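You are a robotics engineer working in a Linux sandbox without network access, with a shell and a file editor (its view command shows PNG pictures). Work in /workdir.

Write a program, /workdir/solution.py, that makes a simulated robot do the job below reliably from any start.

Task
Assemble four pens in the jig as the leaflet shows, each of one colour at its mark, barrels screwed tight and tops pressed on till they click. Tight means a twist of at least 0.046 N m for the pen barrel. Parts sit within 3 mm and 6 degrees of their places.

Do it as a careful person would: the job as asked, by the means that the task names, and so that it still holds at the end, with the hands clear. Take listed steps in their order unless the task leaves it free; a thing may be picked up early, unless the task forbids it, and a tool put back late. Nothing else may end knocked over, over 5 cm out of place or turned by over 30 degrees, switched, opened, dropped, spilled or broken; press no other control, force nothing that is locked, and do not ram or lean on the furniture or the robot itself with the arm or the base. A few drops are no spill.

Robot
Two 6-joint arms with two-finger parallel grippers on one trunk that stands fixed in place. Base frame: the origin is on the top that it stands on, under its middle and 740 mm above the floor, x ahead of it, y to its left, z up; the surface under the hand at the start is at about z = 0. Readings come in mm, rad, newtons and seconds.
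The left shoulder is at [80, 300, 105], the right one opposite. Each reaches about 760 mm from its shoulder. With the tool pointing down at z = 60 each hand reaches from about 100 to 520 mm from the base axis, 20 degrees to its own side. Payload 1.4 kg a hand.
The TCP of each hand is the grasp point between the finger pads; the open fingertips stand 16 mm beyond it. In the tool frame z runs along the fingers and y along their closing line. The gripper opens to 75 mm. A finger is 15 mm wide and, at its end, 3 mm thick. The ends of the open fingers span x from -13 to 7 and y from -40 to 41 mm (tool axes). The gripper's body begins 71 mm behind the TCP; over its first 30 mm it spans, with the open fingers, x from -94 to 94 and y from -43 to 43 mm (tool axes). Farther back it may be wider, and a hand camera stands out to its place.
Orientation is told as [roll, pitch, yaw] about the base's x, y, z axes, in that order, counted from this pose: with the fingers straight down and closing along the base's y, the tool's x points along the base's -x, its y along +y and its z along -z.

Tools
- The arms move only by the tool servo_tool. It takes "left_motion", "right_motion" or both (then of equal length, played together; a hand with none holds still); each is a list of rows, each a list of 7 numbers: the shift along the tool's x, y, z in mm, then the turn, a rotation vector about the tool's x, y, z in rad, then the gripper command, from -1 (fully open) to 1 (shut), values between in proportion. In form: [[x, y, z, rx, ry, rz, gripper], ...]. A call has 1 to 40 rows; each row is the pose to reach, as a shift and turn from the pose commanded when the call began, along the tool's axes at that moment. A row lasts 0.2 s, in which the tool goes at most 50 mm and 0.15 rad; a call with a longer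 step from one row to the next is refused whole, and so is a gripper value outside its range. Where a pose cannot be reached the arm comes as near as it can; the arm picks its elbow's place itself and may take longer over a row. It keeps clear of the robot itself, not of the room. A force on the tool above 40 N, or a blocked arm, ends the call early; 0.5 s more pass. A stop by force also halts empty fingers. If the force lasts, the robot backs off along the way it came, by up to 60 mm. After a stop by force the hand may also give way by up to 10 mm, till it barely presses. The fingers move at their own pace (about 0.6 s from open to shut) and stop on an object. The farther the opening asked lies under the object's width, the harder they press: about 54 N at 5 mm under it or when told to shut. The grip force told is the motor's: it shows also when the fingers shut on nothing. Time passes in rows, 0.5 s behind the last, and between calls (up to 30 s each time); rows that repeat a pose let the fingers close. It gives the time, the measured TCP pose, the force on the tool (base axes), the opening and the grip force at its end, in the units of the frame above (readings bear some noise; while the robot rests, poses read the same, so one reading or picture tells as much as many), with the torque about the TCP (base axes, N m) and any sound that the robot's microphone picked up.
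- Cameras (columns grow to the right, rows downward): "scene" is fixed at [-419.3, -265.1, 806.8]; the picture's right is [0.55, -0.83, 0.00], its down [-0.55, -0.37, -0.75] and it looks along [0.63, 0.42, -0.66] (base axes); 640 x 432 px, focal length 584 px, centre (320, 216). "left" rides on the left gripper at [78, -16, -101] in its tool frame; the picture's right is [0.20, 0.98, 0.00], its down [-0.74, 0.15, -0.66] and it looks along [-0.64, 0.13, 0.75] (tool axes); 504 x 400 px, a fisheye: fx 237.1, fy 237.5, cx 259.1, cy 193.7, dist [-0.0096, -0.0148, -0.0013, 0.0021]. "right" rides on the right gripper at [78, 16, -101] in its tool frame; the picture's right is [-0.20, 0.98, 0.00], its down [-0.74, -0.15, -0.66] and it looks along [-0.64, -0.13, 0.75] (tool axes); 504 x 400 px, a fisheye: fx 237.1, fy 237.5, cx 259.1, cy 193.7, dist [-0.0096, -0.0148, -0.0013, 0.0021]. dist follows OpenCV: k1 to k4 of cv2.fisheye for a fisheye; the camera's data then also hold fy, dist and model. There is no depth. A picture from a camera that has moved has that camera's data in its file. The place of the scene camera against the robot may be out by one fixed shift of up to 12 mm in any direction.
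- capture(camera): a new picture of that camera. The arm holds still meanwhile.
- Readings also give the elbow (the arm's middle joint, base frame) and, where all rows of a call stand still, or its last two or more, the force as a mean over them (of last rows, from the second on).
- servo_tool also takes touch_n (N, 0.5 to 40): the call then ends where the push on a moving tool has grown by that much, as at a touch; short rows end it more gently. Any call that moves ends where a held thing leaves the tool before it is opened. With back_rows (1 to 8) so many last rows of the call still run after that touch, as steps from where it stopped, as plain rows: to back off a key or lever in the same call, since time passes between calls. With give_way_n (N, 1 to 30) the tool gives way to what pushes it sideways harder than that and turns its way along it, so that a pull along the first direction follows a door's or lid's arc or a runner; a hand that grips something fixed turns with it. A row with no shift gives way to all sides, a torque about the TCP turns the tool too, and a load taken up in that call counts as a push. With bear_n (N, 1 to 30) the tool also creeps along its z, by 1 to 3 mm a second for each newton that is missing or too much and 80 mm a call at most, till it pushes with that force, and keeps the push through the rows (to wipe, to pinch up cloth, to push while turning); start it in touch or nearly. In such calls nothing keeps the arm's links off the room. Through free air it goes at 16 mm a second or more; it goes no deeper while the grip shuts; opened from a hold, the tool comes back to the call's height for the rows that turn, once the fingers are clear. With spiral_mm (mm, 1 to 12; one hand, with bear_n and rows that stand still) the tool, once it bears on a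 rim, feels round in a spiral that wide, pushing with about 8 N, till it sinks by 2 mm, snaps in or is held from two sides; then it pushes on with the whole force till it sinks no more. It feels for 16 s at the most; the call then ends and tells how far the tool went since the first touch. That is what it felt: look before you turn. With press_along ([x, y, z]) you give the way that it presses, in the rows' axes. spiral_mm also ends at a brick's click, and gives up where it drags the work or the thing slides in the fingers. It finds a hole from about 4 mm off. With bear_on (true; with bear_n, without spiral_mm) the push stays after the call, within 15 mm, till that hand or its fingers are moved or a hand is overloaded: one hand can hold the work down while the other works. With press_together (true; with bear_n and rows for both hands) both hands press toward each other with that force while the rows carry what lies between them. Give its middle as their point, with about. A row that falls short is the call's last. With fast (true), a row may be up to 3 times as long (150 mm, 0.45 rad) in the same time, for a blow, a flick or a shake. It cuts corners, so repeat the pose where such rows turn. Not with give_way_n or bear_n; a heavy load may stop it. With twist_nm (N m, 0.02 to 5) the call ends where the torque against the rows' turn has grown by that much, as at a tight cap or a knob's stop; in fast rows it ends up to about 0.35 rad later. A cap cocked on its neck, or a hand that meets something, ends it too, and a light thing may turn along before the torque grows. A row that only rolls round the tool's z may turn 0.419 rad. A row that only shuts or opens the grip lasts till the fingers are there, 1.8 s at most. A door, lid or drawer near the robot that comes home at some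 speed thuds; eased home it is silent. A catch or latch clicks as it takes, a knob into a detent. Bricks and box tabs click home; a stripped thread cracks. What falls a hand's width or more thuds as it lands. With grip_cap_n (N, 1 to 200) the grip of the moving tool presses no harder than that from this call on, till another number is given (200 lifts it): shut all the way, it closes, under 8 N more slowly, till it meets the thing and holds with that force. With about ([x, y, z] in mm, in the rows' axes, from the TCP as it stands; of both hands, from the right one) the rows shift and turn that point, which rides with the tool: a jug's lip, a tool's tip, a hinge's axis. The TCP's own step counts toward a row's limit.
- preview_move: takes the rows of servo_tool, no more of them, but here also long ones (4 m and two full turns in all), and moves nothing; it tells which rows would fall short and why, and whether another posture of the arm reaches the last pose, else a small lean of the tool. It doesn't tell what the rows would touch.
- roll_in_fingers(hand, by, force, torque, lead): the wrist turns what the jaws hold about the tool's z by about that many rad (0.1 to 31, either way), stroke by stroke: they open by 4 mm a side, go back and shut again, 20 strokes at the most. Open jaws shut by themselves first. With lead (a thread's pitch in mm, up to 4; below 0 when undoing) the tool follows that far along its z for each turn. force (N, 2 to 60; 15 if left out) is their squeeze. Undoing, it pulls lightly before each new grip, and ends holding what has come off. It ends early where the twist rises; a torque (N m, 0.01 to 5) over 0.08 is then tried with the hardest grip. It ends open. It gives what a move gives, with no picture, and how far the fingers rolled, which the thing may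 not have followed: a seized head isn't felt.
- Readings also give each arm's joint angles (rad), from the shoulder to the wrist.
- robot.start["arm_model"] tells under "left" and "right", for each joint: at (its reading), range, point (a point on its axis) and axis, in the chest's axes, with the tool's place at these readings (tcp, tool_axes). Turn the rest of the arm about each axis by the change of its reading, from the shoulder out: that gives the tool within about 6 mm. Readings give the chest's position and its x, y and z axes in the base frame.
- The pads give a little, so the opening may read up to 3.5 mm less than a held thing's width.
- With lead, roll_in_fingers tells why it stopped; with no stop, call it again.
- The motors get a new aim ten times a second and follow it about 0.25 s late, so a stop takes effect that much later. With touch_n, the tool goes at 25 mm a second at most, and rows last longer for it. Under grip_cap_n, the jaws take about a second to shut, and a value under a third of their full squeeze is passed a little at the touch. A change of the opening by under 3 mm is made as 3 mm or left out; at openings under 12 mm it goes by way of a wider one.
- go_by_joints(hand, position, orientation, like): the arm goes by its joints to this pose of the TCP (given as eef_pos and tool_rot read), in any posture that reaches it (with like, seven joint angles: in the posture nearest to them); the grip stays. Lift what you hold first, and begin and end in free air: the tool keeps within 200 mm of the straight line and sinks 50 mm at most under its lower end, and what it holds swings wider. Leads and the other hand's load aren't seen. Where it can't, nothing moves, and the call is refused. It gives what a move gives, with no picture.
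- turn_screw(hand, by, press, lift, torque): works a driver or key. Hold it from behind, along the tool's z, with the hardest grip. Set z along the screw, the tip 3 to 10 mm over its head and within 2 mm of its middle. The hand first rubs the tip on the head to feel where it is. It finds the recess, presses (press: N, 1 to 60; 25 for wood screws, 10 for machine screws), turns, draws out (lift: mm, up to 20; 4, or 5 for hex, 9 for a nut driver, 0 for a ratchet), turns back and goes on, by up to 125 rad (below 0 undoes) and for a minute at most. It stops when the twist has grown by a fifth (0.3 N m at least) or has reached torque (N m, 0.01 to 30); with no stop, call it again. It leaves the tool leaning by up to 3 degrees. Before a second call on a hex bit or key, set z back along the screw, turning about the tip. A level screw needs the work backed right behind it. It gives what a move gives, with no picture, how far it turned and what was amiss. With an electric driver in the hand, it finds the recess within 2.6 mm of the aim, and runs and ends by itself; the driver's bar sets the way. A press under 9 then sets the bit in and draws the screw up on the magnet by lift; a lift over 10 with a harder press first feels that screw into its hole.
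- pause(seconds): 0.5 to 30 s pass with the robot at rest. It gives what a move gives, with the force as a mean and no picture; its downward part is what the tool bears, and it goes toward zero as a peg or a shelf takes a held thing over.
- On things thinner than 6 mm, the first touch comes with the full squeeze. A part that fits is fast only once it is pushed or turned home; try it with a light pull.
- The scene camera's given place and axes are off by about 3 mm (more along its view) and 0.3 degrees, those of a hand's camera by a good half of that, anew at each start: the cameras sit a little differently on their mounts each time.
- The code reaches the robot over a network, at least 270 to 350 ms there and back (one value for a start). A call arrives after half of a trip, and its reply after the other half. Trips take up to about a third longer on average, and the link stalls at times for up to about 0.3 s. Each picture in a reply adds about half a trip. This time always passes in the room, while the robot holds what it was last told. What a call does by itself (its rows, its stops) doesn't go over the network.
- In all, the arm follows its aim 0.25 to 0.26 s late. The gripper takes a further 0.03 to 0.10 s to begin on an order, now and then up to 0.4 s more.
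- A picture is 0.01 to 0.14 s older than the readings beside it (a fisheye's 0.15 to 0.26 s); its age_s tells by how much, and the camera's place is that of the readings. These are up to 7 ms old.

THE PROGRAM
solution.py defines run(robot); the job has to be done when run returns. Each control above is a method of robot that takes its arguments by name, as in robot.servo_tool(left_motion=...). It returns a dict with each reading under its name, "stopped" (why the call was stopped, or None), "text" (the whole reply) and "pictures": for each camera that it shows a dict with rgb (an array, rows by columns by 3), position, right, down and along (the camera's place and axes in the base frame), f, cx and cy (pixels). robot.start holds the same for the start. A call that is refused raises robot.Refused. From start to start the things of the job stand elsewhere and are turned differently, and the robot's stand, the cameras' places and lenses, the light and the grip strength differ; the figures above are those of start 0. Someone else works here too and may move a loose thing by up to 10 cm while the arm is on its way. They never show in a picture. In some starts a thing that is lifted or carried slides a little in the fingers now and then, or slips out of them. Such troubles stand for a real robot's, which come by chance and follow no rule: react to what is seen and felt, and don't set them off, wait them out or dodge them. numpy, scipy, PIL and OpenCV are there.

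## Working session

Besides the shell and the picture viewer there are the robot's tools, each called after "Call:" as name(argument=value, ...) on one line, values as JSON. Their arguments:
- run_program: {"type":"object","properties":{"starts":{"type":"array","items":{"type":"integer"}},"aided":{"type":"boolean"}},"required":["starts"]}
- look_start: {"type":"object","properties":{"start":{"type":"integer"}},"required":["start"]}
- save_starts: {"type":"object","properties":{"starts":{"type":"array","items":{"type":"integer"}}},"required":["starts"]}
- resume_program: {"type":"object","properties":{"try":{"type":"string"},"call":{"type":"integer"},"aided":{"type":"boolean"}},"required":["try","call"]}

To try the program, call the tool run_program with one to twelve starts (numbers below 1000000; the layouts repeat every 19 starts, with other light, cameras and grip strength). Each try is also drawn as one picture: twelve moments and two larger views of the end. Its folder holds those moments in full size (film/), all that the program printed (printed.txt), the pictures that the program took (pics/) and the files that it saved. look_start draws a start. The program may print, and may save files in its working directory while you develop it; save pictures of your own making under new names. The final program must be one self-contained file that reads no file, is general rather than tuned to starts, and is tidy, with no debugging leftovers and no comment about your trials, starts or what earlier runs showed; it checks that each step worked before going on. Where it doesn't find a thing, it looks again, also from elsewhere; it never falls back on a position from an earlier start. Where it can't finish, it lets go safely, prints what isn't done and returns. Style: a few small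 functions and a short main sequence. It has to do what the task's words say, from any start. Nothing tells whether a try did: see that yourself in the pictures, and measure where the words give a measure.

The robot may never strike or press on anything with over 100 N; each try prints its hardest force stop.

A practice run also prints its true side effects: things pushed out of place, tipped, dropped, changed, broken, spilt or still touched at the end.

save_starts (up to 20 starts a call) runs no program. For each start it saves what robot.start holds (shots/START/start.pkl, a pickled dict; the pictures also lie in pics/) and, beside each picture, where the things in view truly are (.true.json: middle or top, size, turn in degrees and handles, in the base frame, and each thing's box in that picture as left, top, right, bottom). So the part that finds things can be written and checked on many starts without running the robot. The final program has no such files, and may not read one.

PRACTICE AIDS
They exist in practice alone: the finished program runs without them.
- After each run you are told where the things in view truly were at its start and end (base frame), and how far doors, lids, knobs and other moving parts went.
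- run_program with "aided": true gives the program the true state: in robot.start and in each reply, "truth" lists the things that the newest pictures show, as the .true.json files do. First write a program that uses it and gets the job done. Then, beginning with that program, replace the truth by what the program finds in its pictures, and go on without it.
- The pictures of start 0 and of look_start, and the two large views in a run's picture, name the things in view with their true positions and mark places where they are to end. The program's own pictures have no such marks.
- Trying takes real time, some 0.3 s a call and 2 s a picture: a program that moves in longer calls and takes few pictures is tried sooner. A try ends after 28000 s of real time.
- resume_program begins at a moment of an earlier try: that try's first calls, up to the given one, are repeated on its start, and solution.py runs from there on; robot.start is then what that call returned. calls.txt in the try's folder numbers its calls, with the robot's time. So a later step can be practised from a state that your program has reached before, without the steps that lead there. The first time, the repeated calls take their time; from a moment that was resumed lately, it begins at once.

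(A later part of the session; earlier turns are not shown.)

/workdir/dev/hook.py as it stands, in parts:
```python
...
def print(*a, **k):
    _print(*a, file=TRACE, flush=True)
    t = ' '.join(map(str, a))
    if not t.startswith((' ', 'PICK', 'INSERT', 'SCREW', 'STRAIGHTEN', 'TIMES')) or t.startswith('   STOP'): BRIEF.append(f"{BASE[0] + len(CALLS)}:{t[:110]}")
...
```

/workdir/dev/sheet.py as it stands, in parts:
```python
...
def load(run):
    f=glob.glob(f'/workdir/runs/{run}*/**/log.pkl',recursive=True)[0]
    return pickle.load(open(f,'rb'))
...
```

```bash
cd /workdir/dev && for s in 66 70; do echo == $s; grep -n -m1 -B14 -A22 "STOP" ../runs/020_start$s/trace.txt | cut -c1-260; done
```

```text
== 66
48-PICK red grip call 65 robot None real 287
49-  plan [('left', 5, -94), ('left', 5, 25), ('left', 5, -34), ('right', 33, 25), ('right', 26, 85)]
50-  look 12 call 69 sup 12/573 miss [ 3.06 -0.84 37.97] foot 3.0 lean [-0.  0.] off [-44.  -2.   9.  52. -17.  46.] sock  TRUE ([205.0, 205.0, 33.0], -80.0, 0, [3.0, 63.0])
51-    settle [ 0.41 -0.53  0.44] [ 0.63 -1.07 -1.27 -0.48 -0.51 -2.56]
52-  look 13 call 71 sup 10/420 miss [ 0.9  -0.82  0.21] foot 3.0 lean [0. 0.] off [-49.   4.   6.  51. -21.  42.] sock  TRUE ([205.0, 205.0, 33.0], -80.0, 0, [3.0, 63.0])
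53-    settle [-0.67  0.14  0.18] [ 0.72 -5.    2.22  0.47 -0.91  2.62]
54-  look 14 call 73 sup 10/424 miss [-0.31  0.28 -0.05] foot 3.0 lean [0. 0.] off [-50.   6.   6.  50. -20.  40.] sock  TRUE ([205.0, 205.0, 33.0], -80.0, 0, [3.0, 63.0])
55-    grip (0, 25) 13.2 24.7
56-INSERT red grip call 75 robot 222.5 real 317
57-  look 15 call 81 sup 41/1164 miss [-6.34  1.3  11.38] lean [ 0.02 -0.02] hold [-0.74  0.05 -0.25] [-0.11  0.  ] pen [0. 0.] foot 45.4 TRUE ([224.0, 48.0, 75.0], -44.0, 1, [45.0, 105.0])
58-    settle [ 0.03  0.35 -0.7 ] [-0.98  2.93 -0.37  1.36 -0.57 -0.55]
59-  look 16 call 84 sup 43/1192 miss [0.5  0.81 4.99] lean [ 0.01 -0.02] hold [-1.21  0.12 -0.08] [-0.13 -0.  ] pen [0. 0.] foot 39.0 TRUE ([230.0, 48.0, 69.0], -43.0, 0, [39.0, 99.0])
60-  lower 25 got 21.9 off [-0.01  0.88] F [1.2, -1.9, -1.0] w 13.0
61-  lower 18 got 16.5 off [0.19 1.11] F [-0.8, 0.2, -0.8] w 13.0
62:   STOP servo_tool stopped in row 14 (left hand): the force on the tool passed its limit at 40 N (the readings are from after the stop); the commanded pose is now the measured one
63-red grip: the left arm did not get through: stopped in row 14 (left hand): the force on the tool passed its limit at 40 N (the readings are from after the stop); the commanded pose is now the measured one
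64-  truth scene [('pen grip', [305.0, 205.0, 33.0], -90.0, 0), ('pen grip', [230.0, 48.0, 34.0], -30.0, 1), ('pen grip', [230.0, -8.0, 34.0], -90.0, 0), ('pen grip', [230.0, -64.0, 34.0], -90.0, 1)]
65-  truth left [('pen grip', [305.0, 205.0, 33.0], -90.0, 0), ('pen grip', [230.0, 48.0, 34.0], -30.0, 1), ('pen grip', [230.0, -8.0, 34.0], -90.0, 0), ('pen grip', [230.0, -64.0, 34.0], -90.0, 1)]
66-  truth right [('pen grip', [305.0, 205.0, 33.0], -90.0, 0), ('pen grip', [230.0, 48.0, 34.0], -30.0, 1), ('pen grip', [230.0, -8.0, 34.0], -90.0, 0), ('pen grip', [230.0, -64.0, 34.0], -90.0, 1)]
67-INSERT red grip call 91 robot 258.1 real 353
68-  look 18 call 96 sup 41/1228 miss [-2.45  3.64 12.12] lean [ 0.01 -0.01] hold [-0.82 -0.01  0.08] [-0.13  0.  ] pen [0. 0.] foot 46.1 TRUE ([228.0, 51.0, 77.0], -30.0, 0, [47.0, 107.0])
69-    settle [-1.11  1.15 -2.99] [ 1.14  4.67  7.08 -1.94 -0.02 -1.02]
70-    settle [-0.19 -0.65  0.51] [ 2.83  0.16 -2.27  0.75  2.73  2.78]
71-  look 19 call 100 sup 43/1204 miss [ 0.18 -0.99  6.71] lean [-0.01  0.  ] hold [-0.66 -0.03 -0.46] [-0.13 -0.  ] pen [0. 0.] foot 40.7 TRUE ([230.0, 47.0, 71.0], -30.0, 1, [41.0, 101.0])
72-  lower 25 got 25.1 off [-0.31  1.24] F [-0.6, 0.1, -0.8] w 12.2
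73-  lower 18 got 19.6 off [ 0.34 -0.02] F [-2.1, 1.9, -1.4] w 12.2
74-  lower 0 got 3.9 off [0.02 1.3 ] F [-0.1, -1.4, 1.5] w 12.2
75-    grip (36,) 36.2 0.0
76-  look 20 call 107 sup 46/1119 miss [ 4.78 -5.11 24.26] foot 4.0 lean [0.01 0.01] off [-42.   2.  13.  51. -15.  48.] sock [0.36 0.36] TRUE ([230.0, 48.0, 34.0], -31.0, 0, [4.0, 64.0])
77-  match [0.73 0.76 0.7  0.65 0.61 0.57 0.54 0.51 0.52 0.47 0.41 0.36]
78-PICK blue grip call 107 robot None real 391
79-  plan [('left', 5, -59), ('left', 5, -119), ('left', 5, 0), ('right', 33, 60)]
80-  look 21 call 111 sup 21/616 miss [ 5.9  -0.68 38.96] foot 3.0 lean [-0. -0.] off [-41.   5.  -1.  55. -20.  49.] sock  TRUE ([305.0, 205.0, 33.0], -90.0, 0, [3.0, 63.0])
81-    settle [ 0.62 -0.46  0.61] [-1.55 -3.18  0.16 -2.65 -3.48 -0.6 ]
82-  look 22 call 113 sup 21/534 miss [ 1.34 -1.06  0.09] foot 3.0 lean [-0.  0.] off [-44.   9.  -3.  54. -22.  46.] sock  TRUE ([305.0, 205.0, 33.0], -90.0, 0, [3.0, 63.0])
83-    settle [-0.65 -0.11 -0.36] [-1.6   0.35  0.97  0.82 -4.61  0.02]
84-  look 23 call 115 sup 24/548 miss [-0.13  1.06 -0.51] foot 3.0 lean [ 0. -0.] off [-41.   9.  -3.  52. -21.  46.] sock  TRUE ([305.0, 205.0, 33.0], -90.0, 0, [3.0, 63.0])
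== 70
251-INSERT green barrel call 357 robot 991.8 real 952
252-  look 80 call 364 sup 131/1739 miss [-4.07  3.19 61.56] lean [-0.    0.02] hold [ 1.   -0.12  0.72] [-0.27  0.  ] pen [-0.22 -0.85] foot 125.5 TRUE ([226.0, 45.0, 160.0], -69.0, 1, [125.0, 195.0])
253-    settle [ 0.08 -0.36  0.67] [ 1.49  2.18 -6.07  5.94  5.35  2.15]
254-  look 81 call 367 sup 124/1727 miss [ 0.35 -2.82 58.54] lean [-0.    0.01] hold [ 1.19 -0.09  0.51] [-0.27  0.  ] pen [-0.26 -0.5 ] foot 122.5 TRUE ([230.0, 39.0, 157.0], -69.0, 0, [122.0, 192.0])
255-    settle [-0.73  1.24 -0.68] [ 3.06  4.6  -3.8   0.82  0.27  1.91]
256-    settle [ 0.09  0.15 -0.37] [-0.12 -0.21  1.89 -2.05  0.02  0.76]
257-  look 82 call 371 sup 126/1724 miss [-0.68 -0.8  57.5 ] lean [-0. -0.] hold [ 1.06 -0.13  0.84] [-0.27  0.  ] pen [-0.45 -0.54] foot 121.5 TRUE ([229.0, 41.0, 156.0], -69.0, 0, [121.0, 191.0])
258-  lower 107 got 104.9 off [-0.33 -0.06] F [1.1, 1.5, 0.5] w 12.6
259-  lower 78 got 76.5 off [-0.93 -0.26] F [1.3, 3.4, 1.5] w 12.6
260-  BIAS [ 1.21 -0.47  0.  ]
261-    settle [ 0.66 -0.27 -1.13] [-2.33  2.89  0.34 -0.13 -0.33  2.55]
262-  look 83 call 376 sup 132/1621 miss [ 1.03 -0.87  4.51] lean [-0.  0.] hold [ 1.11 -0.07  0.47] [-0.27  0.  ] pen [ 1.61 -1.36] foot 68.5 TRUE ([233.0, 40.0, 103.0], -70.0, 0, [68.0, 138.0])
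263-  lower 55 got 63.3 off [0.36 0.31] F [3.2, 5.9, 6.9] w 12.6
264-  lower 64 got 69.8 off [1.27 0.9 ] F [-0.9, -3.9, -2.2] w 12.6
265:   STOP servo_tool stopped in row 3 (right hand): it sank and bears again, or is held from two sides; the commanded pose is now the measured one
266-  A text ['stopped in row 3 (right hand): it sank and bears again, or is held from two sides; the commanded pose is now the measured one'] stopped in row 3 (right hand): it sank and bears again, or is held from two sides; the commanded pose is now the meas
267-  FEEL [230.94  48.87  58.29] A
268-  lower 55 got 58.1 off [2.58 8.48] F [-1.5, -4.8, -2.3] w 12.6
269-  lower 55 got 58.3 off [3.64 8.08] F [-1.0, -0.1, -0.2] w 12.6
270-    grip (36,) 35.6 0.1
271-  look 84 call 385 sup 190/1615 miss [ -78.89 -197.06   77.94] foot 58.9 lean [0.02 0.05] off [13. -9. 14. 12. 44. 37.] sock [1.92 3.42] TRUE ([232.0, 45.0, 94.0], -70.0, 3, [59.0, 130.0])
272-  match [0.86 0.83 0.79 0.74 0.71 0.67 0.63 0.6  0.56 0.53 0.51 0.48]
273-PICK black barrel call 385 robot None real 1030
274-  plan [('right', 12, 40), ('right', 12, 68), ('left', 12, -39), ('right', 12, 11), ('left', 12, -68), ('right', 12, 97), ('left', 12, -11), ('left', 12, -97)]
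275-  look 85 call 389 sup 61/731 miss [ 1.92 -2.06 33.64] foot 3.0 lean [0. 0.] off [ 17.  -2.   4.   0.   9. -36.] sock  TRUE ([205.0, -110.0, 38.0], -90.0, 0, [3.0, 73.0])
276-    settle [-0.99 -1.32 -1.97] [ 1.08  0.78  7.1  -2.08  1.19 -1.54]
277-  look 86 call 391 sup 60/645 miss [-1.94  0.96 -2.12] foot 3.0 lean [ 0. -0.] off [ 14.  -1.   6.  -3.   9. -39.] sock  TRUE ([205.0, -110.0, 38.0], -90.0, 0, [3.0, 73.0])
278-    settle [ 0.32  0.79 -0.38] [ 1.7   5.61 -3.28 -0.17  1.27  0.75]
279-  look 87 call 393 sup 59/655 miss [ 0.82 -0.06  0.05] foot 3.0 lean [ 0. -0.] off [ 14.  -3.   5.  -1.  11. -37.] sock  TRUE ([205.0, -110.0, 38.0], -90.0, 0, [3.0, 73.0])
280-    grip (0, 25) 12.6 26.7
281-INSERT black barrel call 395 robot 1103.9 real 1048
282-  look 88 call 401 sup 144/1846 miss [-1.73 -1.22 66.45] lean [-0.    0.01] hold [ 0.94 -0.1   0.  ] [-0.22 -0.  ] pen [-0.11  0.35] foot 130.4 TRUE ([228.0, -15.0, 165.0], -71.0, 0, [130.0, 200.0])
283-    settle [0.41 0.32 1.16] [ 0.88  0.86 -5.76  2.4   3.41  1.83]
284-  look 89 call 404 sup 139/1836 miss [-0.71  1.35 59.06] lean [-0. -0.] hold [ 0.93 -0.1  -0.06] [-0.22 -0.  ] pen [-0.04  0.38] foot 123.1 TRUE ([229.0, -12.0, 158.0], -70.0, 0, [123.0, 193.0])
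285-  lower 107 got 104.8 off [-0.02 -1.07] F [-0.1, 1.9, -0.5] w 12.6
286-  lower 78 got 76.0 off [-0.87 -0.7 ] F [1.8, 3.6, 0.4] w 12.6
287-  BIAS [1.16 0.58 0.  ]
```

```bash
cd /workdir/dev && grep -n -B16 -A14 "passed its limit" ../runs/020_start70/trace.txt | cut -c1-260 | head -60; cat > /tmp/c1.py <<'E'
import pickle,sys,numpy as np
np.set_printoptions(suppress=True, linewidth=200, precision=2)
d=pickle.load(open(f'/workdir/runs/{sys.argv[1]}/log.pkl','rb'))
for k in map(int,sys.argv[2:]):
    n,kw,r=d['calls'][k-1]
    print('CALL',k,n,{a:b for a,b in kw.items() if 'motion' not in a})
    for a,b in kw.items():
        if 'motion' in a: print(a); print(np.array(b)*[1,1,1,1000,1000,1000,1])
    print(r['text'])
E
python3 /tmp/c1.py 020_start66 87; grep -l "passed its limit" ../runs/*/trace.txt
```

```text
371-    roll 0 (np.float64(28.0),) -0.113 [ 0.91 -0.52  2.8 ] [ -1.  -6.  -4.   2.   1. -11.] 13.0 25.4
372-    roll 32 () -0.177 [-2.    0.88 -0.72] [ 3. -1.  4.  6.  1. 18.] 32.0 0.0
373-    roll 0 (np.float64(28.0),) -0.173 [1.2  0.2  2.68] [ -3. -10.   1.  -1.  -0. -17.] 12.6 26.3
374-    roll 32 () -0.175 [-2.2   1.08 -1.23] [ 3. -4.  9.  2.  1. 18.] 31.7 0.1
375-    roll 0 (np.float64(28.0),) -0.127 [0.83 0.16 3.04] [ -0.  -7.  -3.   4.   3. -13.] 12.6 27.4
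376-    roll 32 () -0.155 [-1.22  2.   -1.38] [ 0. -1.  6.  6.  4. 16.] 31.7 0.0
377-    roll 0 (np.float64(28.0),) -0.135 [ 0.42 -0.21  2.69] [ -1.  -8.  -2.   3.  -2. -13.] 12.6 28.1
378-    roll 32 () -0.179 [-1.63  1.09 -1.33] [ 1.  2.  4.  7. -1. 18.] 32.4 0.2
379-    roll 0 (np.float64(28.0),) -0.049 [0.52 0.47 3.89] [ -1. -13.  -0.   1.   2.  -5.] 12.6 24.6
380-    roll 32 () -0.167 [-1.81  1.29 -0.89] [ 2.  2.  1. 10.  3. 17.] 31.7 0.1
381-    roll 0 (np.float64(38.0),) 0.032 [ 0.3  -0.22  3.46] [-2. -9. -4.  1. -2.  3.] 12.6 32.0
382-    roll 32 () -0.204 [-2.59  0.59 -1.42] [ 5.  0.  6.  6.  1. 20.] 31.7 0.0
383-    roll 0 (np.float64(40.0),) 0.031 [0.22 0.66 4.58] [ -0. -16.   1.  -0.   3.   3.] 12.6 32.5
384-    roll 36 () -0.172 [-0.4   0.33  3.36] [ -1. -17.   6.  -5.   2.  17.] 35.6 0.1
385-SCREW black barrel call 525 robot 1594.7 real 1405
386-  look 102 call 531 sup 24/1147 miss [-6.39 28.17  4.62] foot 58.7 lean [-0.09  0.07] off [  9.   4.   1.  -2.  11. -37.] sock [-6.83  5.29] TRUE ([223.0, -9.0, 94.0], -72.0, 8, [58.0, 130.0])
387:   STOP servo_tool stopped in row 10 (right hand): the force on the tool passed its limit at 40 N (the readings are from after the stop); the commanded pose is now the measured one
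388:black barrel: the right arm did not get through: stopped in row 10 (right hand): the force on the tool passed its limit at 40 N (the readings are from after the stop); the commanded pose is now the measured one
389-  truth scene [('pen barrel', [230.0, 154.0, 91.0], -87.0, 0), ('pen barrel', [230.0, 98.0, 91.0], -104.0, 0), ('pen barrel', [230.0, 42.0, 91.0], -70.0, 0), ('pen barrel', [223.0, -9.0, 93.0], -71.0, 8)]
390-  truth left [('pen barrel', [230.0, 154.0, 91.0], -87.0, 0), ('pen barrel', [230.0, 98.0, 91.0], -104.0, 0), ('pen barrel', [230.0, 42.0, 91.0], -70.0, 0), ('pen barrel', [224.0, -9.0, 93.0], -71.0, 8)]
391-  truth right [('pen barrel', [230.0, 154.0, 91.0], -87.0, 0), ('pen barrel', [230.0, 98.0, 91.0], -104.0, 0), ('pen barrel', [230.0, 42.0, 91.0], -70.0, 0), ('pen barrel', [224.0, -9.0, 93.0], -71.0, 7)]
392-SCREW black barrel call 535 robot None real 1419
393-  look 104 call 541 sup 78/1179 miss [  0.56 -12.12  24.53] foot 58.9 lean [-0.02  0.05] off [ 15.   9.  -5.   1.  10. -36.] sock [-1.11  3.09] TRUE ([228.0, -11.0, 94.0], -70.0, 3, [59.0, 130.0])
394-    settle [-3.12  1.49 -3.7 ] [  0.41   0.23  14.85 -13.16 -17.8    7.98]
395-  look 105 call 544 sup 84/1117 miss [ -0.78  -3.13 -13.42] foot 58.9 lean [-0.02  0.05] off [ 15.  10.  -3.  -1.   9. -37.] sock [-0.93  3.18] TRUE ([228.0, -11.0, 94.0], -70.0, 3, [59.0, 130.0])
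396-    settle [-0.93  0.1   1.19] [ 2.82 -2.75 -1.06  2.44  0.5  -0.13]
397-  look 106 call 547 sup 79/1102 miss [-0.66  0.01 -7.43] foot 58.9 lean [-0.02  0.05] off [ 13.  10.  -4.   1.   7. -38.] sock [-0.95  3.08] TRUE ([228.0, -11.0, 94.0], -70.0, 3, [59.0, 130.0])
398-    roll 32 () -0.208 [ 0.36 -1.75 -0.81] [ -3.  -5.   9.  -0.  -1. -21.] 31.7 0.0
399-    roll 32 (np.float64(28.0),) -0.119 [-1.96 -0.4  -0.96] [ 3. -2.  7.  1. -2. 12.] 31.7 0.1
400-    roll 32 () -0.179 [-0.96 -0.66 -0.72] [  2.  -3.   7.   1.  -1. -18.] 31.7 0.0
401-    roll 32 (np.float64(28.0),) -0.111 [-0.57  0.02 -0.27] [ 1. -0.  1.  2. -0. 11.] 31.7 0.0
402-    roll 32 () -0.186 [-0.95 -1.26 -1.21] [  1.  -5.  11.  -2.  -1. -19.] 31.7 0.1
CALL 87 servo_tool {}
left_motion
[[  3.3   -1.18   9.8   -2.86  28.31  15.26   1.  ]
 [  3.61  -1.22  11.27  -2.86  28.31  15.26   1.  ]
 [  6.99   0.08  12.62   6.24  12.04 -14.79   1.  ]
 [  7.3    0.04  14.08   6.24  12.04 -14.79   1.  ]
 [  4.54  -1.35  15.69  -2.86  28.31  15.26   1.  ]
 [  4.85  -1.39  17.16  -2.86  28.31  15.26   1.  ]
 [  8.25  -0.09  18.46   6.24  12.04 -14.79   1.  ]
 [  8.56  -0.13  19.92   6.24  12.04 -14.79   1.  ]
 [  5.78  -1.51  21.57  -2.86  28.31  15.26   1.  ]
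 [  6.09  -1.55  23.04  -2.86  28.31  15.26   1.  ]
 [  9.5   -0.25  24.29   6.24  12.04 -14.79   1.  ]
 [  9.81  -0.29  25.75   6.24  12.04 -14.79   1.  ]
 [  6.71  -1.63  25.98  -2.86  28.31  15.26   1.  ]
 [  6.71  -1.63  25.98  -2.86  28.31  15.26   1.  ]
 [  9.81  -0.29  25.75   6.24  12.04 -14.79   1.  ]
 [  9.81  -0.29  25.75   6.24  12.04 -14.79   1.  ]
 [  6.71  -1.63  25.98  -2.86  28.31  15.26   1.  ]
 [  6.71  -1.63  25.98  -2.86  28.31  15.26   1.  ]
 [  3.18  -0.44  17.77   0.     0.     0.     1.  ]]
time: 253.5
left_eef_pos: [226.9, 35.0, 57.1]
left_tool_rot: [0.028, -0.202, -1.11]
left_wrist_force: [0.9, -0.6, 1.4]
left_ft_torque: [0.02, 0.07, 0.0]
left_grip_width: 12.2
left_gripper_force: 21.6
left_joint angles: [1.026, 0.164, 0.0, 1.904, 0.869, 1.581, -0.082]
left_elbow: [93.0, 245.9, 365.0]
right_eef_pos: [248.0, -181.2, 138.7]
right_tool_rot: [-0.051, -0.351, 0.573]
right_wrist_force: [0.7, -0.9, 1.0]
right_ft_torque: [0.03, 0.01, -0.01]
right_grip_width: 75.0
right_gripper_force: 0.1
right_joint angles: [0.604, -0.346, 0.0, 2.054, 1.084, 1.632, 0.03]
right_elbow: [3.0, -339.0, 353.0]
left joints allow a turn about the tool's z of: [2.094, -2.269]
chest position: [-0.1, -0.1, 105.0]
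chest axes: [[1.0, 0.0, 0.0], [0.0, 1.0, 0.0], [0.0, 0.0, 1.0]]
stops so far: 1, the hardest at 40 N
stopped in row 14 (left hand): the force on the tool passed its limit at 40 N (the readings are from after the stop); the commanded pose is now the measured one
../runs/020_start66/trace.txt
../runs/020_start70/trace.txt
```

```bash
cd /workdir/dev && for s in 25 62 69; do echo == $s; grep -n -B5 -A6 "does not sit right\|not where it was" ../runs/020_start$s/trace.txt | grep -v "truth left\|truth right" | cut -c1-250; done
```

```text
== 25
200-  lower 55 got 60.7 off [13.85 -6.92] F [3.2, 0.2, 12.5] w 12.6
201-  lower 55 got 60.3 off [12.75 -6.64] F [0.7, 2.0, 9.7] w 12.6
202-    grip (36,) 35.7 0.0
203-  look 62 call 295 sup 143/1867 miss [-31.68   1.46  10.28] foot 58.8 lean [ 0.09 -0.04] off [ 46.  -5.  -7. -45. -38. -17.] sock [ 6.25 -2.51] TRUE ([286.0, 202.0, 98.0], -73.0, 7, [63.0, 134.0])
204-  match [0.74 0.77 0.78 0.76 0.73 0.69 0.65 0.61 0.58 0.55 0.52 0.49]
205:blue barrel: it does not sit right
206-  truth scene [('pen barrel', [286.0, 202.0, 98.0], -73.0, 7), ('pen barrel', [305.0, -60.0, 38.0], -90.0, 0), ('pen barrel', [355.0, -60.0, 38.0], -90.0, 0), ('pen barrel', [255.0, -60.0, 38.0], -90.0, 0)]
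209-  look 64 call 300 sup 141/1866 miss [-31.59   1.52  10.33] foot 58.9 lean [ 0.09 -0.04] off [ 46.  -6.  -7. -45. -38. -17.] sock [ 6.23 -2.51] TRUE ([286.0, 202.0, 98.0], -73.0, 7, [63.0, 134.0])
210-  match [0.74 0.77 0.78 0.76 0.73 0.69 0.66 0.62 0.58 0.55 0.52 0.49]
211-PICK blue barrel call 300 robot None real 929
212-  plan [('left', 12, -40), ('left', 12, -68), ('left', 12, -11), ('left', 21, -97), ('right', 40, 40), ('right', 40, 68), ('right', 42, 97)]
213-  look 65 call 304 sup 74/619 miss [-18.16  16.92  10.39] foot 62.8 lean [ 0.09 -0.07] off [ 46.  -4.  -6. -51. -38. -13.] sock [ 6.55 -4.13] TRUE ([286.0, 201.0, 98.0], -73.0, 7, [63.0, 134.0])
214-    settle [-25.77  11.52 -25.18] [ 1.14 20.52 85.51 26.63 -5.51 11.33]
215-  look 66 call 306 sup 0/434 miss [-22.18  18.58 -24.45] foot 62.9 lean [ 0.09 -0.04] off [ 47.  -6.  -6. -50. -38. -15.] sock [ 6.16 -2.54] TRUE ([278.0, 197.0, 99.0], -102.0, 6, [63.0, 134.0])
216:blue barrel: it is not where it was seen
217-  truth scene [('pen barrel', [278.0, 197.0, 99.0], -102.0, 6), ('pen barrel', [305.0, -60.0, 38.0], -90.0, 0), ('pen barrel', [355.0, -60.0, 38.0], -90.0, 0), ('pen barrel', [255.0, -60.0, 38.0], -90.0, 0)]
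220-  look 68 call 311 sup 54/1244 miss [-20.17   7.63 -19.6 ] foot 58.9 lean [-0.04 -0.08] off [ 48.  -2. -10. -47. -38. -14.] sock [-2.07 -5.12] TRUE ([278.0, 197.0, 99.0], -102.0, 6, [63.0, 134.0])
221-  match [0.74 0.76 0.79 0.8  0.76 0.72 0.67 0.63 0.6  0.57 0.54 0.51]
222-PICK blue barrel call 311 robot None real 948
== 62
261-  lower 55 got 60.1 off [11.57 11.76] F [-1.9, 0.0, 13.0] w 12.6
262-  lower 55 got 59.8 off [10.78 12.88] F [1.5, 1.8, 14.3] w 12.6
263-    grip (36,) 35.7 0.0
264-  look 81 call 374 sup 136/1572 miss [-5.89  1.29  2.8 ] foot 59.0 lean [0.02 0.03] off [-41.   7.  -1.  36.  -7.   8.] sock [1.66 1.56] TRUE ([281.0, -56.0, 99.0], -85.0, 2, [64.0, 134.0])
265-  match [0.72 0.72 0.72 0.72 0.69 0.65 0.61 0.58 0.54 0.51 0.48 0.45]
266:green barrel: it does not sit right
267-  truth scene [('pen barrel', [279.0, 53.0, 94.0], -74.0, 2), ('pen barrel', [280.0, -2.0, 94.0], -78.0, 0), ('pen barrel', [281.0, -56.0, 99.0], -85.0, 2), ('pen barrel', [255.0, -210.0, 38.0], -90.0, 0)]
270-  look 83 call 379 sup 134/1576 miss [-5.74  1.16  2.81] foot 59.0 lean [0.02 0.03] off [-41.   8.  -2.  37.  -7.   8.] sock [1.71 1.52] TRUE ([281.0, -56.0, 99.0], -85.0, 2, [64.0, 134.0])
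271-  match [0.71 0.71 0.71 0.71 0.68 0.64 0.6  0.57 0.53 0.5  0.47 0.44]
272-PICK green barrel call 379 robot None real 1041
--
318-  lower 55 got 60.0 off [7.15 6.29] F [1.3, 1.0, 18.1] w 12.6
319-  lower 55 got 59.7 off [9.27 7.4 ] F [-3.7, -0.9, 14.5] w 12.6
320-    grip (36,) 35.7 0.1
321-  look 97 call 443 sup 128/1791 miss [-14.18   0.56   5.03] foot 58.9 lean [0.08 0.05] off [-37.   4.   1.  32.  -6.  11.] sock [5.19 3.29] TRUE ([285.0, -110.0, 99.0], -92.0, 5, [63.0, 134.0])
322-  match [0.67 0.69 0.7  0.71 0.68 0.65 0.62 0.59 0.56 0.54 0.51 0.49]
323:black barrel: it does not sit right
324-  truth scene [('pen barrel', [279.0, 53.0, 94.0], -74.0, 2), ('pen barrel', [280.0, -2.0, 94.0], -78.0, 0), ('pen barrel', [280.0, -58.0, 94.0], -106.0, 0), ('pen barrel', [285.0, -110.0, 99.0], -92.0, 5)]
327-  look 99 call 448 sup 125/1796 miss [-14.01   0.59   5.05] foot 58.9 lean [0.08 0.05] off [-37.   3.   2.  31.  -6.  10.] sock [5.2  3.14] TRUE ([285.0, -110.0, 99.0], -92.0, 5, [63.0, 134.0])
328-  match [0.68 0.69 0.7  0.71 0.68 0.65 0.62 0.59 0.56 0.53 0.5  0.49]
329-PICK black barrel call 448 robot None real 1209
== 69
298-  lower 55 got 60.4 off [4.17 6.64] F [2.8, 3.0, 16.1] w 12.6
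299-  lower 55 got 60.8 off [4.29 6.47] F [-3.1, -2.2, 11.4] w 12.6
300-    grip (36,) 35.6 0.1
301-  look 90 call 418 sup 130/1571 miss [-19.59  -1.41   5.12] foot 58.9 lean [0.04 0.06] off [-38.   2.   8.  20.  16.  23.] sock [3.03 3.83] TRUE ([283.0, -60.0, 99.0], -85.0, 4, [63.0, 134.0])
302-  match [0.69 0.72 0.74 0.73 0.7  0.67 0.64 0.61 0.57 0.55 0.52 0.49]
303:black barrel: it does not sit right
304-  truth scene [('pen barrel', [281.0, 107.0, 94.0], -69.0, 3), ('pen barrel', [280.0, 48.0, 94.0], -74.0, 1), ('pen barrel', [280.0, -8.0, 94.0], -80.0, 0), ('pen barrel', [283.0, -60.0, 99.0], -85.0, 4)]
307-  look 92 call 423 sup 129/1571 miss [-19.34  -1.41   5.27] foot 58.9 lean [0.04 0.06] off [-38.   3.   7.  20.  16.  23.] sock [3.03 3.89] TRUE ([283.0, -60.0, 99.0], -85.0, 4, [63.0, 134.0])
308-  match [0.69 0.72 0.73 0.74 0.71 0.67 0.63 0.61 0.57 0.55 0.52 0.49]
309-PICK black barrel call 423 robot None real 1180
```

```bash
cd /workdir/dev && cat /tmp/lean.py; python3 /tmp/lean.py 020 | cut -c1-220; cat /tmp/yaw.py;  python3 /tmp/yaw.py 020 | cut -c1-200
```

```text
import re,sys,glob,numpy as np
SH={0:(0,0),1:(0,0),7:(0,0),9:(0,0),11:(0,0),14:(0,0),18:(0,0),3:(-50,0),10:(-50,0),6:(50,100),12:(50,0),13:(0,50)}
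for d in sorted(glob.glob(f'/workdir/runs/{sys.argv[1]}_*')):
    s=int(d.split('start')[1]);dx,dy=SH.get(s%19,(50,-50));print('==',s)
    col=None;out=''
    for l in open(d+'/trace.txt'):
        m=re.match(r'(PICK|INSERT|STRAIGHTEN|SCREW) (\w+) (\w+)',l)
        if m:
            if m[1] in('SCREW','PICK') or (m[1]=='INSERT' and False): print(out) if '(' in out else 0;out=f'{m[1]} {m[2]} {m[3]}:'
            col,kind=m[2],m[3]
        m=re.search(r'look (\d+).*sock \[(.*?)\] TRUE \(\[(.*?)\], (\S+),',l)
        if m and kind=='top':
            e=np.array(m[2].split(),float);t=np.array(m[3].split(','),float)[:2]-(230+dx,dy+{'blue':104,'red':48,'green':-8,'black':-64}[col]-2)
            out+=f' [{m[1]}] est({e[0]:.1f},{e[1]:.1f}) true({t[0]:.0f},{t[1]:.0f},{m[4]})'
    print(out)
== 25
PICK blue top: [124] est(0.5,-0.1) true(0,0,-90.0)
PICK red top: [133] est(0.3,-1.2) true(0,0,-91.0)
PICK green top: [142] est(0.8,0.7) true(1,1,-91.0)
PICK black top: [150] est(0.2,-0.5) true(0,0,-90.0)
== 27
SCREW blue barrel:
== 28
PICK blue top: [94] est(1.1,0.2) true(0,0,-91.0)
PICK red top: [102] est(1.6,2.4) true(1,3,-90.0) [103] est(1.1,2.3) true(1,3,-90.0) [104] est(1.0,2.0) true(1,3,-90.0) [105] est(1.1,2.1) true(1,3,-90.0) [106] est(0.5,-0.7) true(0,0,-91.0)
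PICK green top: [111] est(1.1,-0.7) true(1,-1,-90.0)
PICK black top: [116] est(0.8,-0.5) true(0,0,-91.0)
== 45
SCREW blue barrel:
== 60
PICK blue top: [104] est(0.6,-0.4) true(1,0,-89.0)
PICK red top: [110] est(0.7,0.3) true(1,1,-90.0)
PICK green top: [117] est(2.1,0.1) true(2,0,-90.0) [118] est(2.1,-0.2) true(2,0,-90.0) [119] est(2.1,0.2) true(2,0,-90.0) [120] est(2.1,0.2) true(2,0,-90.0) [121] est(0.6,-0.2) true(0,0,-90.0)
PICK black top: [129] est(0.3,-2.4) true(0,-2,-91.0) [130] est(0.3,-2.4) true(0,-2,-91.0) [131] est(0.3,-2.6) true(0,-2,-91.0) [132] est(0.3,-2.5) true(0,-2,-91.0) [133] est(0.3,-2.6) true(0,-2,-91.0) [134] est(-0.1,-0.2
== 62
PICK blue top: [128] est(1.1,2.3) true(0,3,-91.0) [129] est(0.3,3.1) true(0,3,-91.0) [130] est(0.5,2.9) true(0,3,-91.0) [131] est(0.6,2.9) true(0,3,-91.0) [132] est(0.8,2.9) true(0,3,-91.0) [133] est(0.7,-0.2) true(0,0,-
PICK red top: [142] est(0.8,0.8) true(0,2,-90.0)
PICK green top: [148] est(0.8,0.0) true(0,0,-90.0)
PICK black top: [156] est(0.2,-1.2) true(0,-1,-91.0)
== 63
PICK blue top: [98] est(0.5,-0.1) true(0,0,-89.0)
PICK red top: [108] est(-1.2,1.1) true(-2,2,-91.0) [109] est(-1.7,1.9) true(-2,2,-91.0) [110] est(-1.7,2.2) true(-2,2,-91.0) [111] est(-1.6,2.1) true(-2,2,-91.0) [112] est(0.3,-1.1) true(0,0,-90.0)
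PICK green top: [119] est(0.8,-1.6) true(0,0,-90.0) [120] est(0.4,-0.8) true(0,0,-90.0) [121] est(0.5,-0.6) true(0,0,-90.0) [122] est(0.8,-0.4) true(1,0,-90.0)
PICK black top: [130] est(0.5,-0.7) true(0,0,-90.0)
== 66
PICK blue top: [102] est(1.0,0.1) true(0,0,-91.0)
PICK red top: [109] est(0.6,0.3) true(0,0,-91.0)
PICK green top: [115] est(1.0,1.3) true(1,0,-90.0) [116] est(1.1,-0.0) true(1,0,-90.0) [117] est(1.2,-0.0) true(1,0,-90.0) [118] est(1.2,0.1) true(1,0,-90.0) [119] est(0.7,-0.6) true(0,0,-90.0)
PICK black top: [124] est(0.3,-0.5) true(0,0,-90.0)
== 67
PICK blue top: [100] est(0.1,-0.0) true(0,0,-90.0)
PICK red top: [107] est(0.7,1.0) true(0,2,-90.0)
PICK green top: [114] est(2.3,0.8) true(2,1,-90.0) [115] est(2.4,0.8) true(2,1,-90.0) [116] est(2.3,1.0) true(2,1,-90.0) [117] est(2.4,0.8) true(2,1,-90.0) [118] est(0.7,-0.1) true(0,0,-90.0)
PICK black top: [124] est(0.6,-0.3) true(0,0,-95.0)
== 69
PICK blue top: [118] est(-0.4,1.9) true(-1,3,-90.0) [119] est(-1.3,3.7) true(-1,3,-90.0) [120] est(-1.1,3.5) true(-1,3,-90.0) [121] est(-1.3,3.5) true(-1,3,-90.0) [122] est(0.3,-0.3) true(0,0,-90.0)
PICK red top: [130] est(-1.0,0.6) true(-2,2,-91.0)
PICK green top: [140] est(1.8,2.6) true(1,3,-90.0) [141] est(1.8,2.6) true(1,3,-90.0) [142] est(1.4,2.7) true(1,3,-90.0) [143] est(0.4,-0.8) true(0,0,-90.0)
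PICK black top: [149] est(0.8,-0.9) true(0,0,-90.0)
== 70
PICK blue top: [115] est(0.1,-0.3) true(0,0,-90.0)
PICK red top: [121] est(0.0,-0.3) true(0,0,-91.0)
PICK green top: [127] est(0.2,0.3) true(0,0,-91.0)
PICK black top: [135] est(0.5,0.1) true(0,0,-90.0)
== 71
SCREW blue barrel:
import re,sys,glob
for d in sorted(glob.glob(f'/workdir/runs/{sys.argv[1]}_*')):
    out='';kind=None
    for l in open(d+'/trace.txt'):
        m=re.match(r'(PICK|INSERT|SCREW|STRAIGHTEN) (\w+) (\w+)',l)
        if m:
            kind=m[3]
            if kind=='top': out+={'PICK':f' | {m[2][:3]}','INSERT':' I','STRAIGHTEN':' S'}[m[1]];last=None
        if kind=='top':
            m=re.search(r'TRUE \(\[.*?\], (\S+),',l)
            if m and m[1]!=last: out+=' %d'%(float(m[1])+90);last=m[1]
            if 'press 0' in l: out+=' P';last=None
    print(d[-2:],out)
25  | blu 0 I 1 0 P 0 | red 0 I 1 0 -1 P -1 | gre 0 I 0 P -1 | bla 0 I 0 -1 P 0
27 
28  | blu 0 I 0 P -1 | red 0 I 0 P 0 -1 | gre 0 I 0 P 0 | bla 0 I 0 P -1
45 
60  | blu | blu 0 I 1 P 1 | red 0 I 1 0 P 0 | gre 0 I 1 0 P 0 | bla 0 I 0 -1 P -1
62  | blu 0 I 1 0 -1 P -1 | red 0 I 1 0 P 0 | gre 0 I 1 0 P 0 | bla 0 I 0 -1 P -1
63  | blu 0 I 1 0 P 1 | red 0 I 1 0 P -1 0 | gre 0 I 1 0 P 0 | bla 0 I 1 0 P 0
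66  | blu 0 I 1 0 P -1 | red 0 I 1 0 P -1 | gre 0 I 0 P 0 | bla 0 I 0 P 0
67  | blu | blu 0 I 1 0 P 0 | red 0 I 0 P 0 | gre 0 I 1 0 P 0 | bla 0 I -4 P -5
69  | blu 0 I 1 0 P 0 | red 0 I 0 -1 P -1 | gre 0 I 1 0 P 0 | bla 0 I 0 P 0
70  | blu 0 I 1 0 P 0 | red 0 I 1 0 P -1 | gre 0 I 0 -1 0 P -1 | bla 0 I 1 0 P 0
71 
```

```bash
cd /workdir/dev && awk '/PICK black top/{f=1} f' ../runs/020_start67/trace.txt | cut -c1-250 | head -50; cat src/1_geometry.py
```

```text
PICK black top call 632 robot None real 1613
  plan [('right', 10, 69), ('right', 12, 89), ('right', 14, 109), ('left', 40, -70), ('left', 42, -90)]
  look 119 call 636 sup 21/349 miss [ 9.69 -2.84 36.81] foot 15.0 lean [-0.  0.] off [ 10.  13. -19. -16.  43.   1.] sock  TRUE ([305.0, -232.0, 42.0], -90.0, 0, [15.0, 69.0])
    settle [-0.82 -0.37 -1.63] [-2.46  1.46  5.08 -3.37 -2.77  2.28]
  look 120 call 638 sup 15/344 miss [-0.82 -1.06 -1.51] foot 15.0 lean [-0.  0.] off [ 12.  15. -21. -13.  44.  -0.] sock  TRUE ([305.0, -232.0, 42.0], -90.0, 0, [15.0, 69.0])
    settle [-0.55  0.48 -0.48] [ 1.02  0.74  1.16 -0.23 -1.81  1.79]
  look 121 call 640 sup 16/331 miss [ 0.22 -0.62 -0.87] foot 15.0 lean [-0.  0.] off [ 11.  16. -21. -14.  42.  -2.] sock  TRUE ([305.0, -232.0, 42.0], -90.0, 0, [15.0, 69.0])
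    grip (0, 50) 11.9 53.4
INSERT black top call 642 robot 1907.5 real 1637
  look 122 call 648 sup 19/1423 miss [ 0.33 -1.96 32.62] lean [-0.    0.03] hold [ 0.39 -0.04 -0.53] [-0.19  0.01] pen [ 0.36 -0.35] foot 136.6 TRUE ([181.0, -67.0, 164.0], -94.0, 2, [137.0, 191.0])
    settle [ 0.02 -0.26  0.37] [ 1.11 -0.17 -1.34  1.81  3.12  1.79]
    settle [ 0.2  -0.13 -0.33] [-0.51 -1.44  2.75 -2.56  0.19 -1.75]
  look 123 call 653 sup 17/1373 miss [ 0.73 -0.56  6.06] lean [0. 0.] hold [ 0.04 -0.01 -0.63] [-0.19  0.01] pen [ 0.31 -0.19] foot 110.1 TRUE ([181.0, -65.0, 137.0], -94.0, 0, [110.0, 164.0])
  lower 117 got 119.9 off [ 0.23 -0.48] F [1.0, 0.4, 2.0] w 11.9
  lower 114.5 got 119.8 off [ 0.03 -0.47] F [-2.9, -4.0, 1.5] w 11.9
    press 14 [0.3, 0.1, 12.4] [ 1.  4.  0.  3.  1. -3.] 
   TEXT 657 ['heard: snap']
    press 22 [0.6, -1.4, 18.1] [ 1.  4.  6.  4.  2. -2.] heard: snap
    press 0 [-0.8, -0.6, -1.1] [ 0. -0.  2.  3. -1. -1.] heard: snap
  UPRIGHT
    settle [ 0.01 -1.1   0.4 ] [-0.3  -2.31  0.65  2.97  2.46 -1.25]
    settle [-0.69 -0.36  0.79] [ 3.29 -1.12 -2.08  4.37  2.74  0.32]
    settle [-0.19 -0.59  0.77] [-0.08 -0.75 -2.36  4.5   0.86  0.92]
    grip (36,) 35.9 0.0
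  look 124 call 665 sup 39/1321 miss [ 7.79  0.08 28.33] foot 96.5 lean [0.   0.01] off [ -1.   9.  -5. -21.  48. -14.] sock [ 0.62 -0.35] TRUE ([180.0, -66.0, 124.0], -95.0, 0, [97.0, 151.0])
  match [0.79 0.71 0.58 0.43 0.33 0.23 0.16 0.09 0.05 0.02 0.01 0.  ]
All four pens are assembled.
TIMES {'servo_tool': [458, 1242.5871872901917, 6801], 'capture': [211, 223.29388284683228, 0]} total 1706.5298900604248 cpu 117.782671379
"""Assembles four click pens in their jig: grips, refills, barrels, tops.

The arms' readings are too loose for these parts, so every picture is matched
against a model of the bench, which tells where the hands and parts truly are.
Lengths are in mm; poses are 4 x 4 matrices in the base frame.
"""
import itertools
from collections import namedtuple
from contextlib import suppress
from operator import itemgetter

import cv2
import numpy as np
from scipy.linalg import expm
from scipy.ndimage import map_coordinates
from scipy.optimize import least_squares, linear_sum_assignment
from scipy.spatial import ConvexHull
from scipy.spatial.transform import Rotation

COLOURS = ("blue", "red", "green", "black")
X, Y, Z = np.eye(3)
FINGERS_DOWN = np.diag([-1.0, 1.0, -1.0, 1.0])
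inv, norm, first = np.linalg.inv, np.linalg.norm, itemgetter(0)


class Trouble(Exception):
    """A step that did not work."""


# ---------------------------------------------------------------- geometry

def frame(position=(0, 0, 0), turn=(0, 0, 0)):
    pose = np.eye(4)
    pose[:3, :3] = cv2.Rodrigues(np.array(turn, float))[0]
    pose[:3, 3] = position
    return pose


def frame_of(position, axes):
    return frame(position, Rotation.from_matrix(np.transpose(axes)).as_rotvec())


def turn_of(pose):
    return Rotation.from_matrix(pose[:3, :3]).as_rotvec()


def apply(pose, points):
    return np.asarray(points, float) @ pose[:3, :3].T + pose[:3, 3]


def wrap(angle, period=2 * np.pi):
    return (angle + period / 2) % period - period / 2


def bearing(vector):
    return np.arctan2(vector[1], vector[0])


def hinge(axis, point):
    """The twist that turns about a line."""
    return np.r_[axis, np.cross(point, axis)]


def slide(axis):
    return np.r_[0, 0, 0, axis]


def motion(twist):
    a, b, c, x, y, z = twist
    return expm(np.array([[0, -c, b, x], [c, 0, -a, y], [-b, a, 0, z], [0, 0, 0, 0]]))


def upright(point, heading):
    return frame(point, Z * heading)


def attitude(heading, tilt):
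    """Fingers down, leaning out by tilt toward the compass direction heading."""
    return frame(turn=Z * heading) @ frame(turn=-Y * tilt) @ FINGERS_DOWN


# ---------------------------------------------------------------- shapes

class Solid:
    """A convex piece of a body. The outline of a dark one is measured in pictures."""

    def __init__(self, points, dark=False):
        self.points, self.dark = np.array(points, float), dark
        self.planes = np.unique(ConvexHull(self.points).equations.round(4), axis=0)


def lathe(profile, dark=False, sides=20, at=(0, 0)):
    """A turned solid from its (radius, height) pairs."""
    angles = np.arange(sides) * 2 * np.pi / sides
    ring = np.c_[np.cos(angles), np.sin(angles)]
    return Solid([[*(at + radius * point), height] for radius, height in profile for point in ring], dark)


def rod(radius, low, high, **details):
    return lathe([(radius, low), (radius, high)], **details)


def block(xs, ys, zs, dark=False):
    return Solid(list(itertools.product(xs, ys, zs)), dark)


def rack(half_width, bore):
    holes = [rod(bore, 30, 30.02, dark=True, at=(50 * k - 75, 0)) for k in range(4)]
    return [block((-100, 100), (-half_width, half_width), (0, 30)), *holes]


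def hand_shape(opening):
    sections = [(15.5, 6.2, -5.8, 0.0, 0.0, 2.8, 2.2), (-11.2, 6.3, -29.4, 0.8, 0.9, 7.5, 5.0),
                (-52.0, 6.4, -66.5, 3.3, 3.6, 24.4, 15.0)]
    rings = [[[near, a, z], [far, b, z], [near, c, z], [far, d, z]]
             for z, near, far, a, b, c, d in sections]
    fingers = [Solid((np.array(lower + upper) + Y * opening / 2) * (1, side, 1), dark=True)
               for side in (1, -1) for lower, upper in zip(rings, rings[1:])]
    roots = [block((-66, 7), side * (opening / 2 + np.array([2, 25])), (-66, -52)) for side in (1, -1)]
    return fingers + roots + [block((-94, 5), (-50, 50), (-100, -62)), rod(36, -190, -100, sides=8)]


SHAPES = {
    "grip": [rod(7.09, 16, 50, dark=True, sides=6), rod(4.7, 50, 60), lathe([(2, 0), (6, 16)], sides=8)],
    "refill": [rod(2.6, 53.7, 98, dark=True), rod(2.0, 0, 53.7, sides=8)],
    "barrel": [rod(6.33, 5, 70, dark=True), rod(7, 0, 5)],
    "top": [lathe([(6.35, 30), (6.35, 40), (5.4, 44)], dark=True), rod(3.3, 44, 54, sides=8),
            rod(3.5, 22, 30, sides=8), block((-1.5, 1.5), (-10, -6), (0, 40))],
    "mark": [block((-19, 19), (-6.63, 6.63), (0, 0.02), dark=True)],
}
FIXTURES = {
    "grip": rack(25, 7.3),
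    "refill": rack(25, 2.8),
    "barrel": rack(16, 6.55),
    "top": [block((-100, 100), (-6, 6), (0, 45))],
    "mark": [rod(16, 4, 34, at=(56 * k - 84, 28.8)) for k in range(4)]
    + [rod(3.85, 4, 5, dark=True, at=(x, 41.5)) for x in (-55.8, 55.8)],
}
# Each kind stands in a row of four: pitch, height of the feet, height of the colour in view.
ROWS = {"grip": (50, 3, 40), "refill": (50, 3, 79), "barrel": (50, 3, 51),
        "top": (50, 15, 52), "mark": (56, 4.6, 4.6)}


class Body:
    def __init__(self, kind, colour, solids, pose):
        self.kind, self.colour, self.solids, self.pose = kind, colour, solids, pose

    def __str__(self):
        return f"{self.colour} {self.kind}"

    def point(self, height):
        return apply(self.pose, Z * height)

    def outside(self, other):
        """For each pair of solids, how far the other's lies beyond the best face of this one's."""
        corners = [apply(inv(self.pose) @ other.pose, solid.points) for solid in other.solids]
        return np.array([[(points @ solid.planes[:, :3].T + solid.planes[:, 3]).min(0).max()
                          for points in corners] for solid in self.solids])

    def gap(self, other):
        return np.maximum(self.outside(other), other.outside(self).T).min()


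class Freedom:
    """Ways in which some bodies and cameras may be off together; each twist is one sigma long."""

    def __init__(self, members, twists):
        self.members, self.twists = members, np.transpose(twists)
        self.amount = np.zeros(len(twists))

    def move(self, step):
        self.amount += step
        shift = motion(self.twists @ step)
        for member in self.members:
            member.pose = shift @ member.pose


def play_of(members, pose, shifts, turns):
    """Freedom to shift along and turn about the axes of a pose."""
    axes, origin = pose[:3, :3].T, pose[:3, 3]
    return Freedom(members, [slide(a) * s for a, s in zip(axes, shifts) if s]
                   + [hinge(a, origin) * s for a, s in zip(axes, turns) if s])
```

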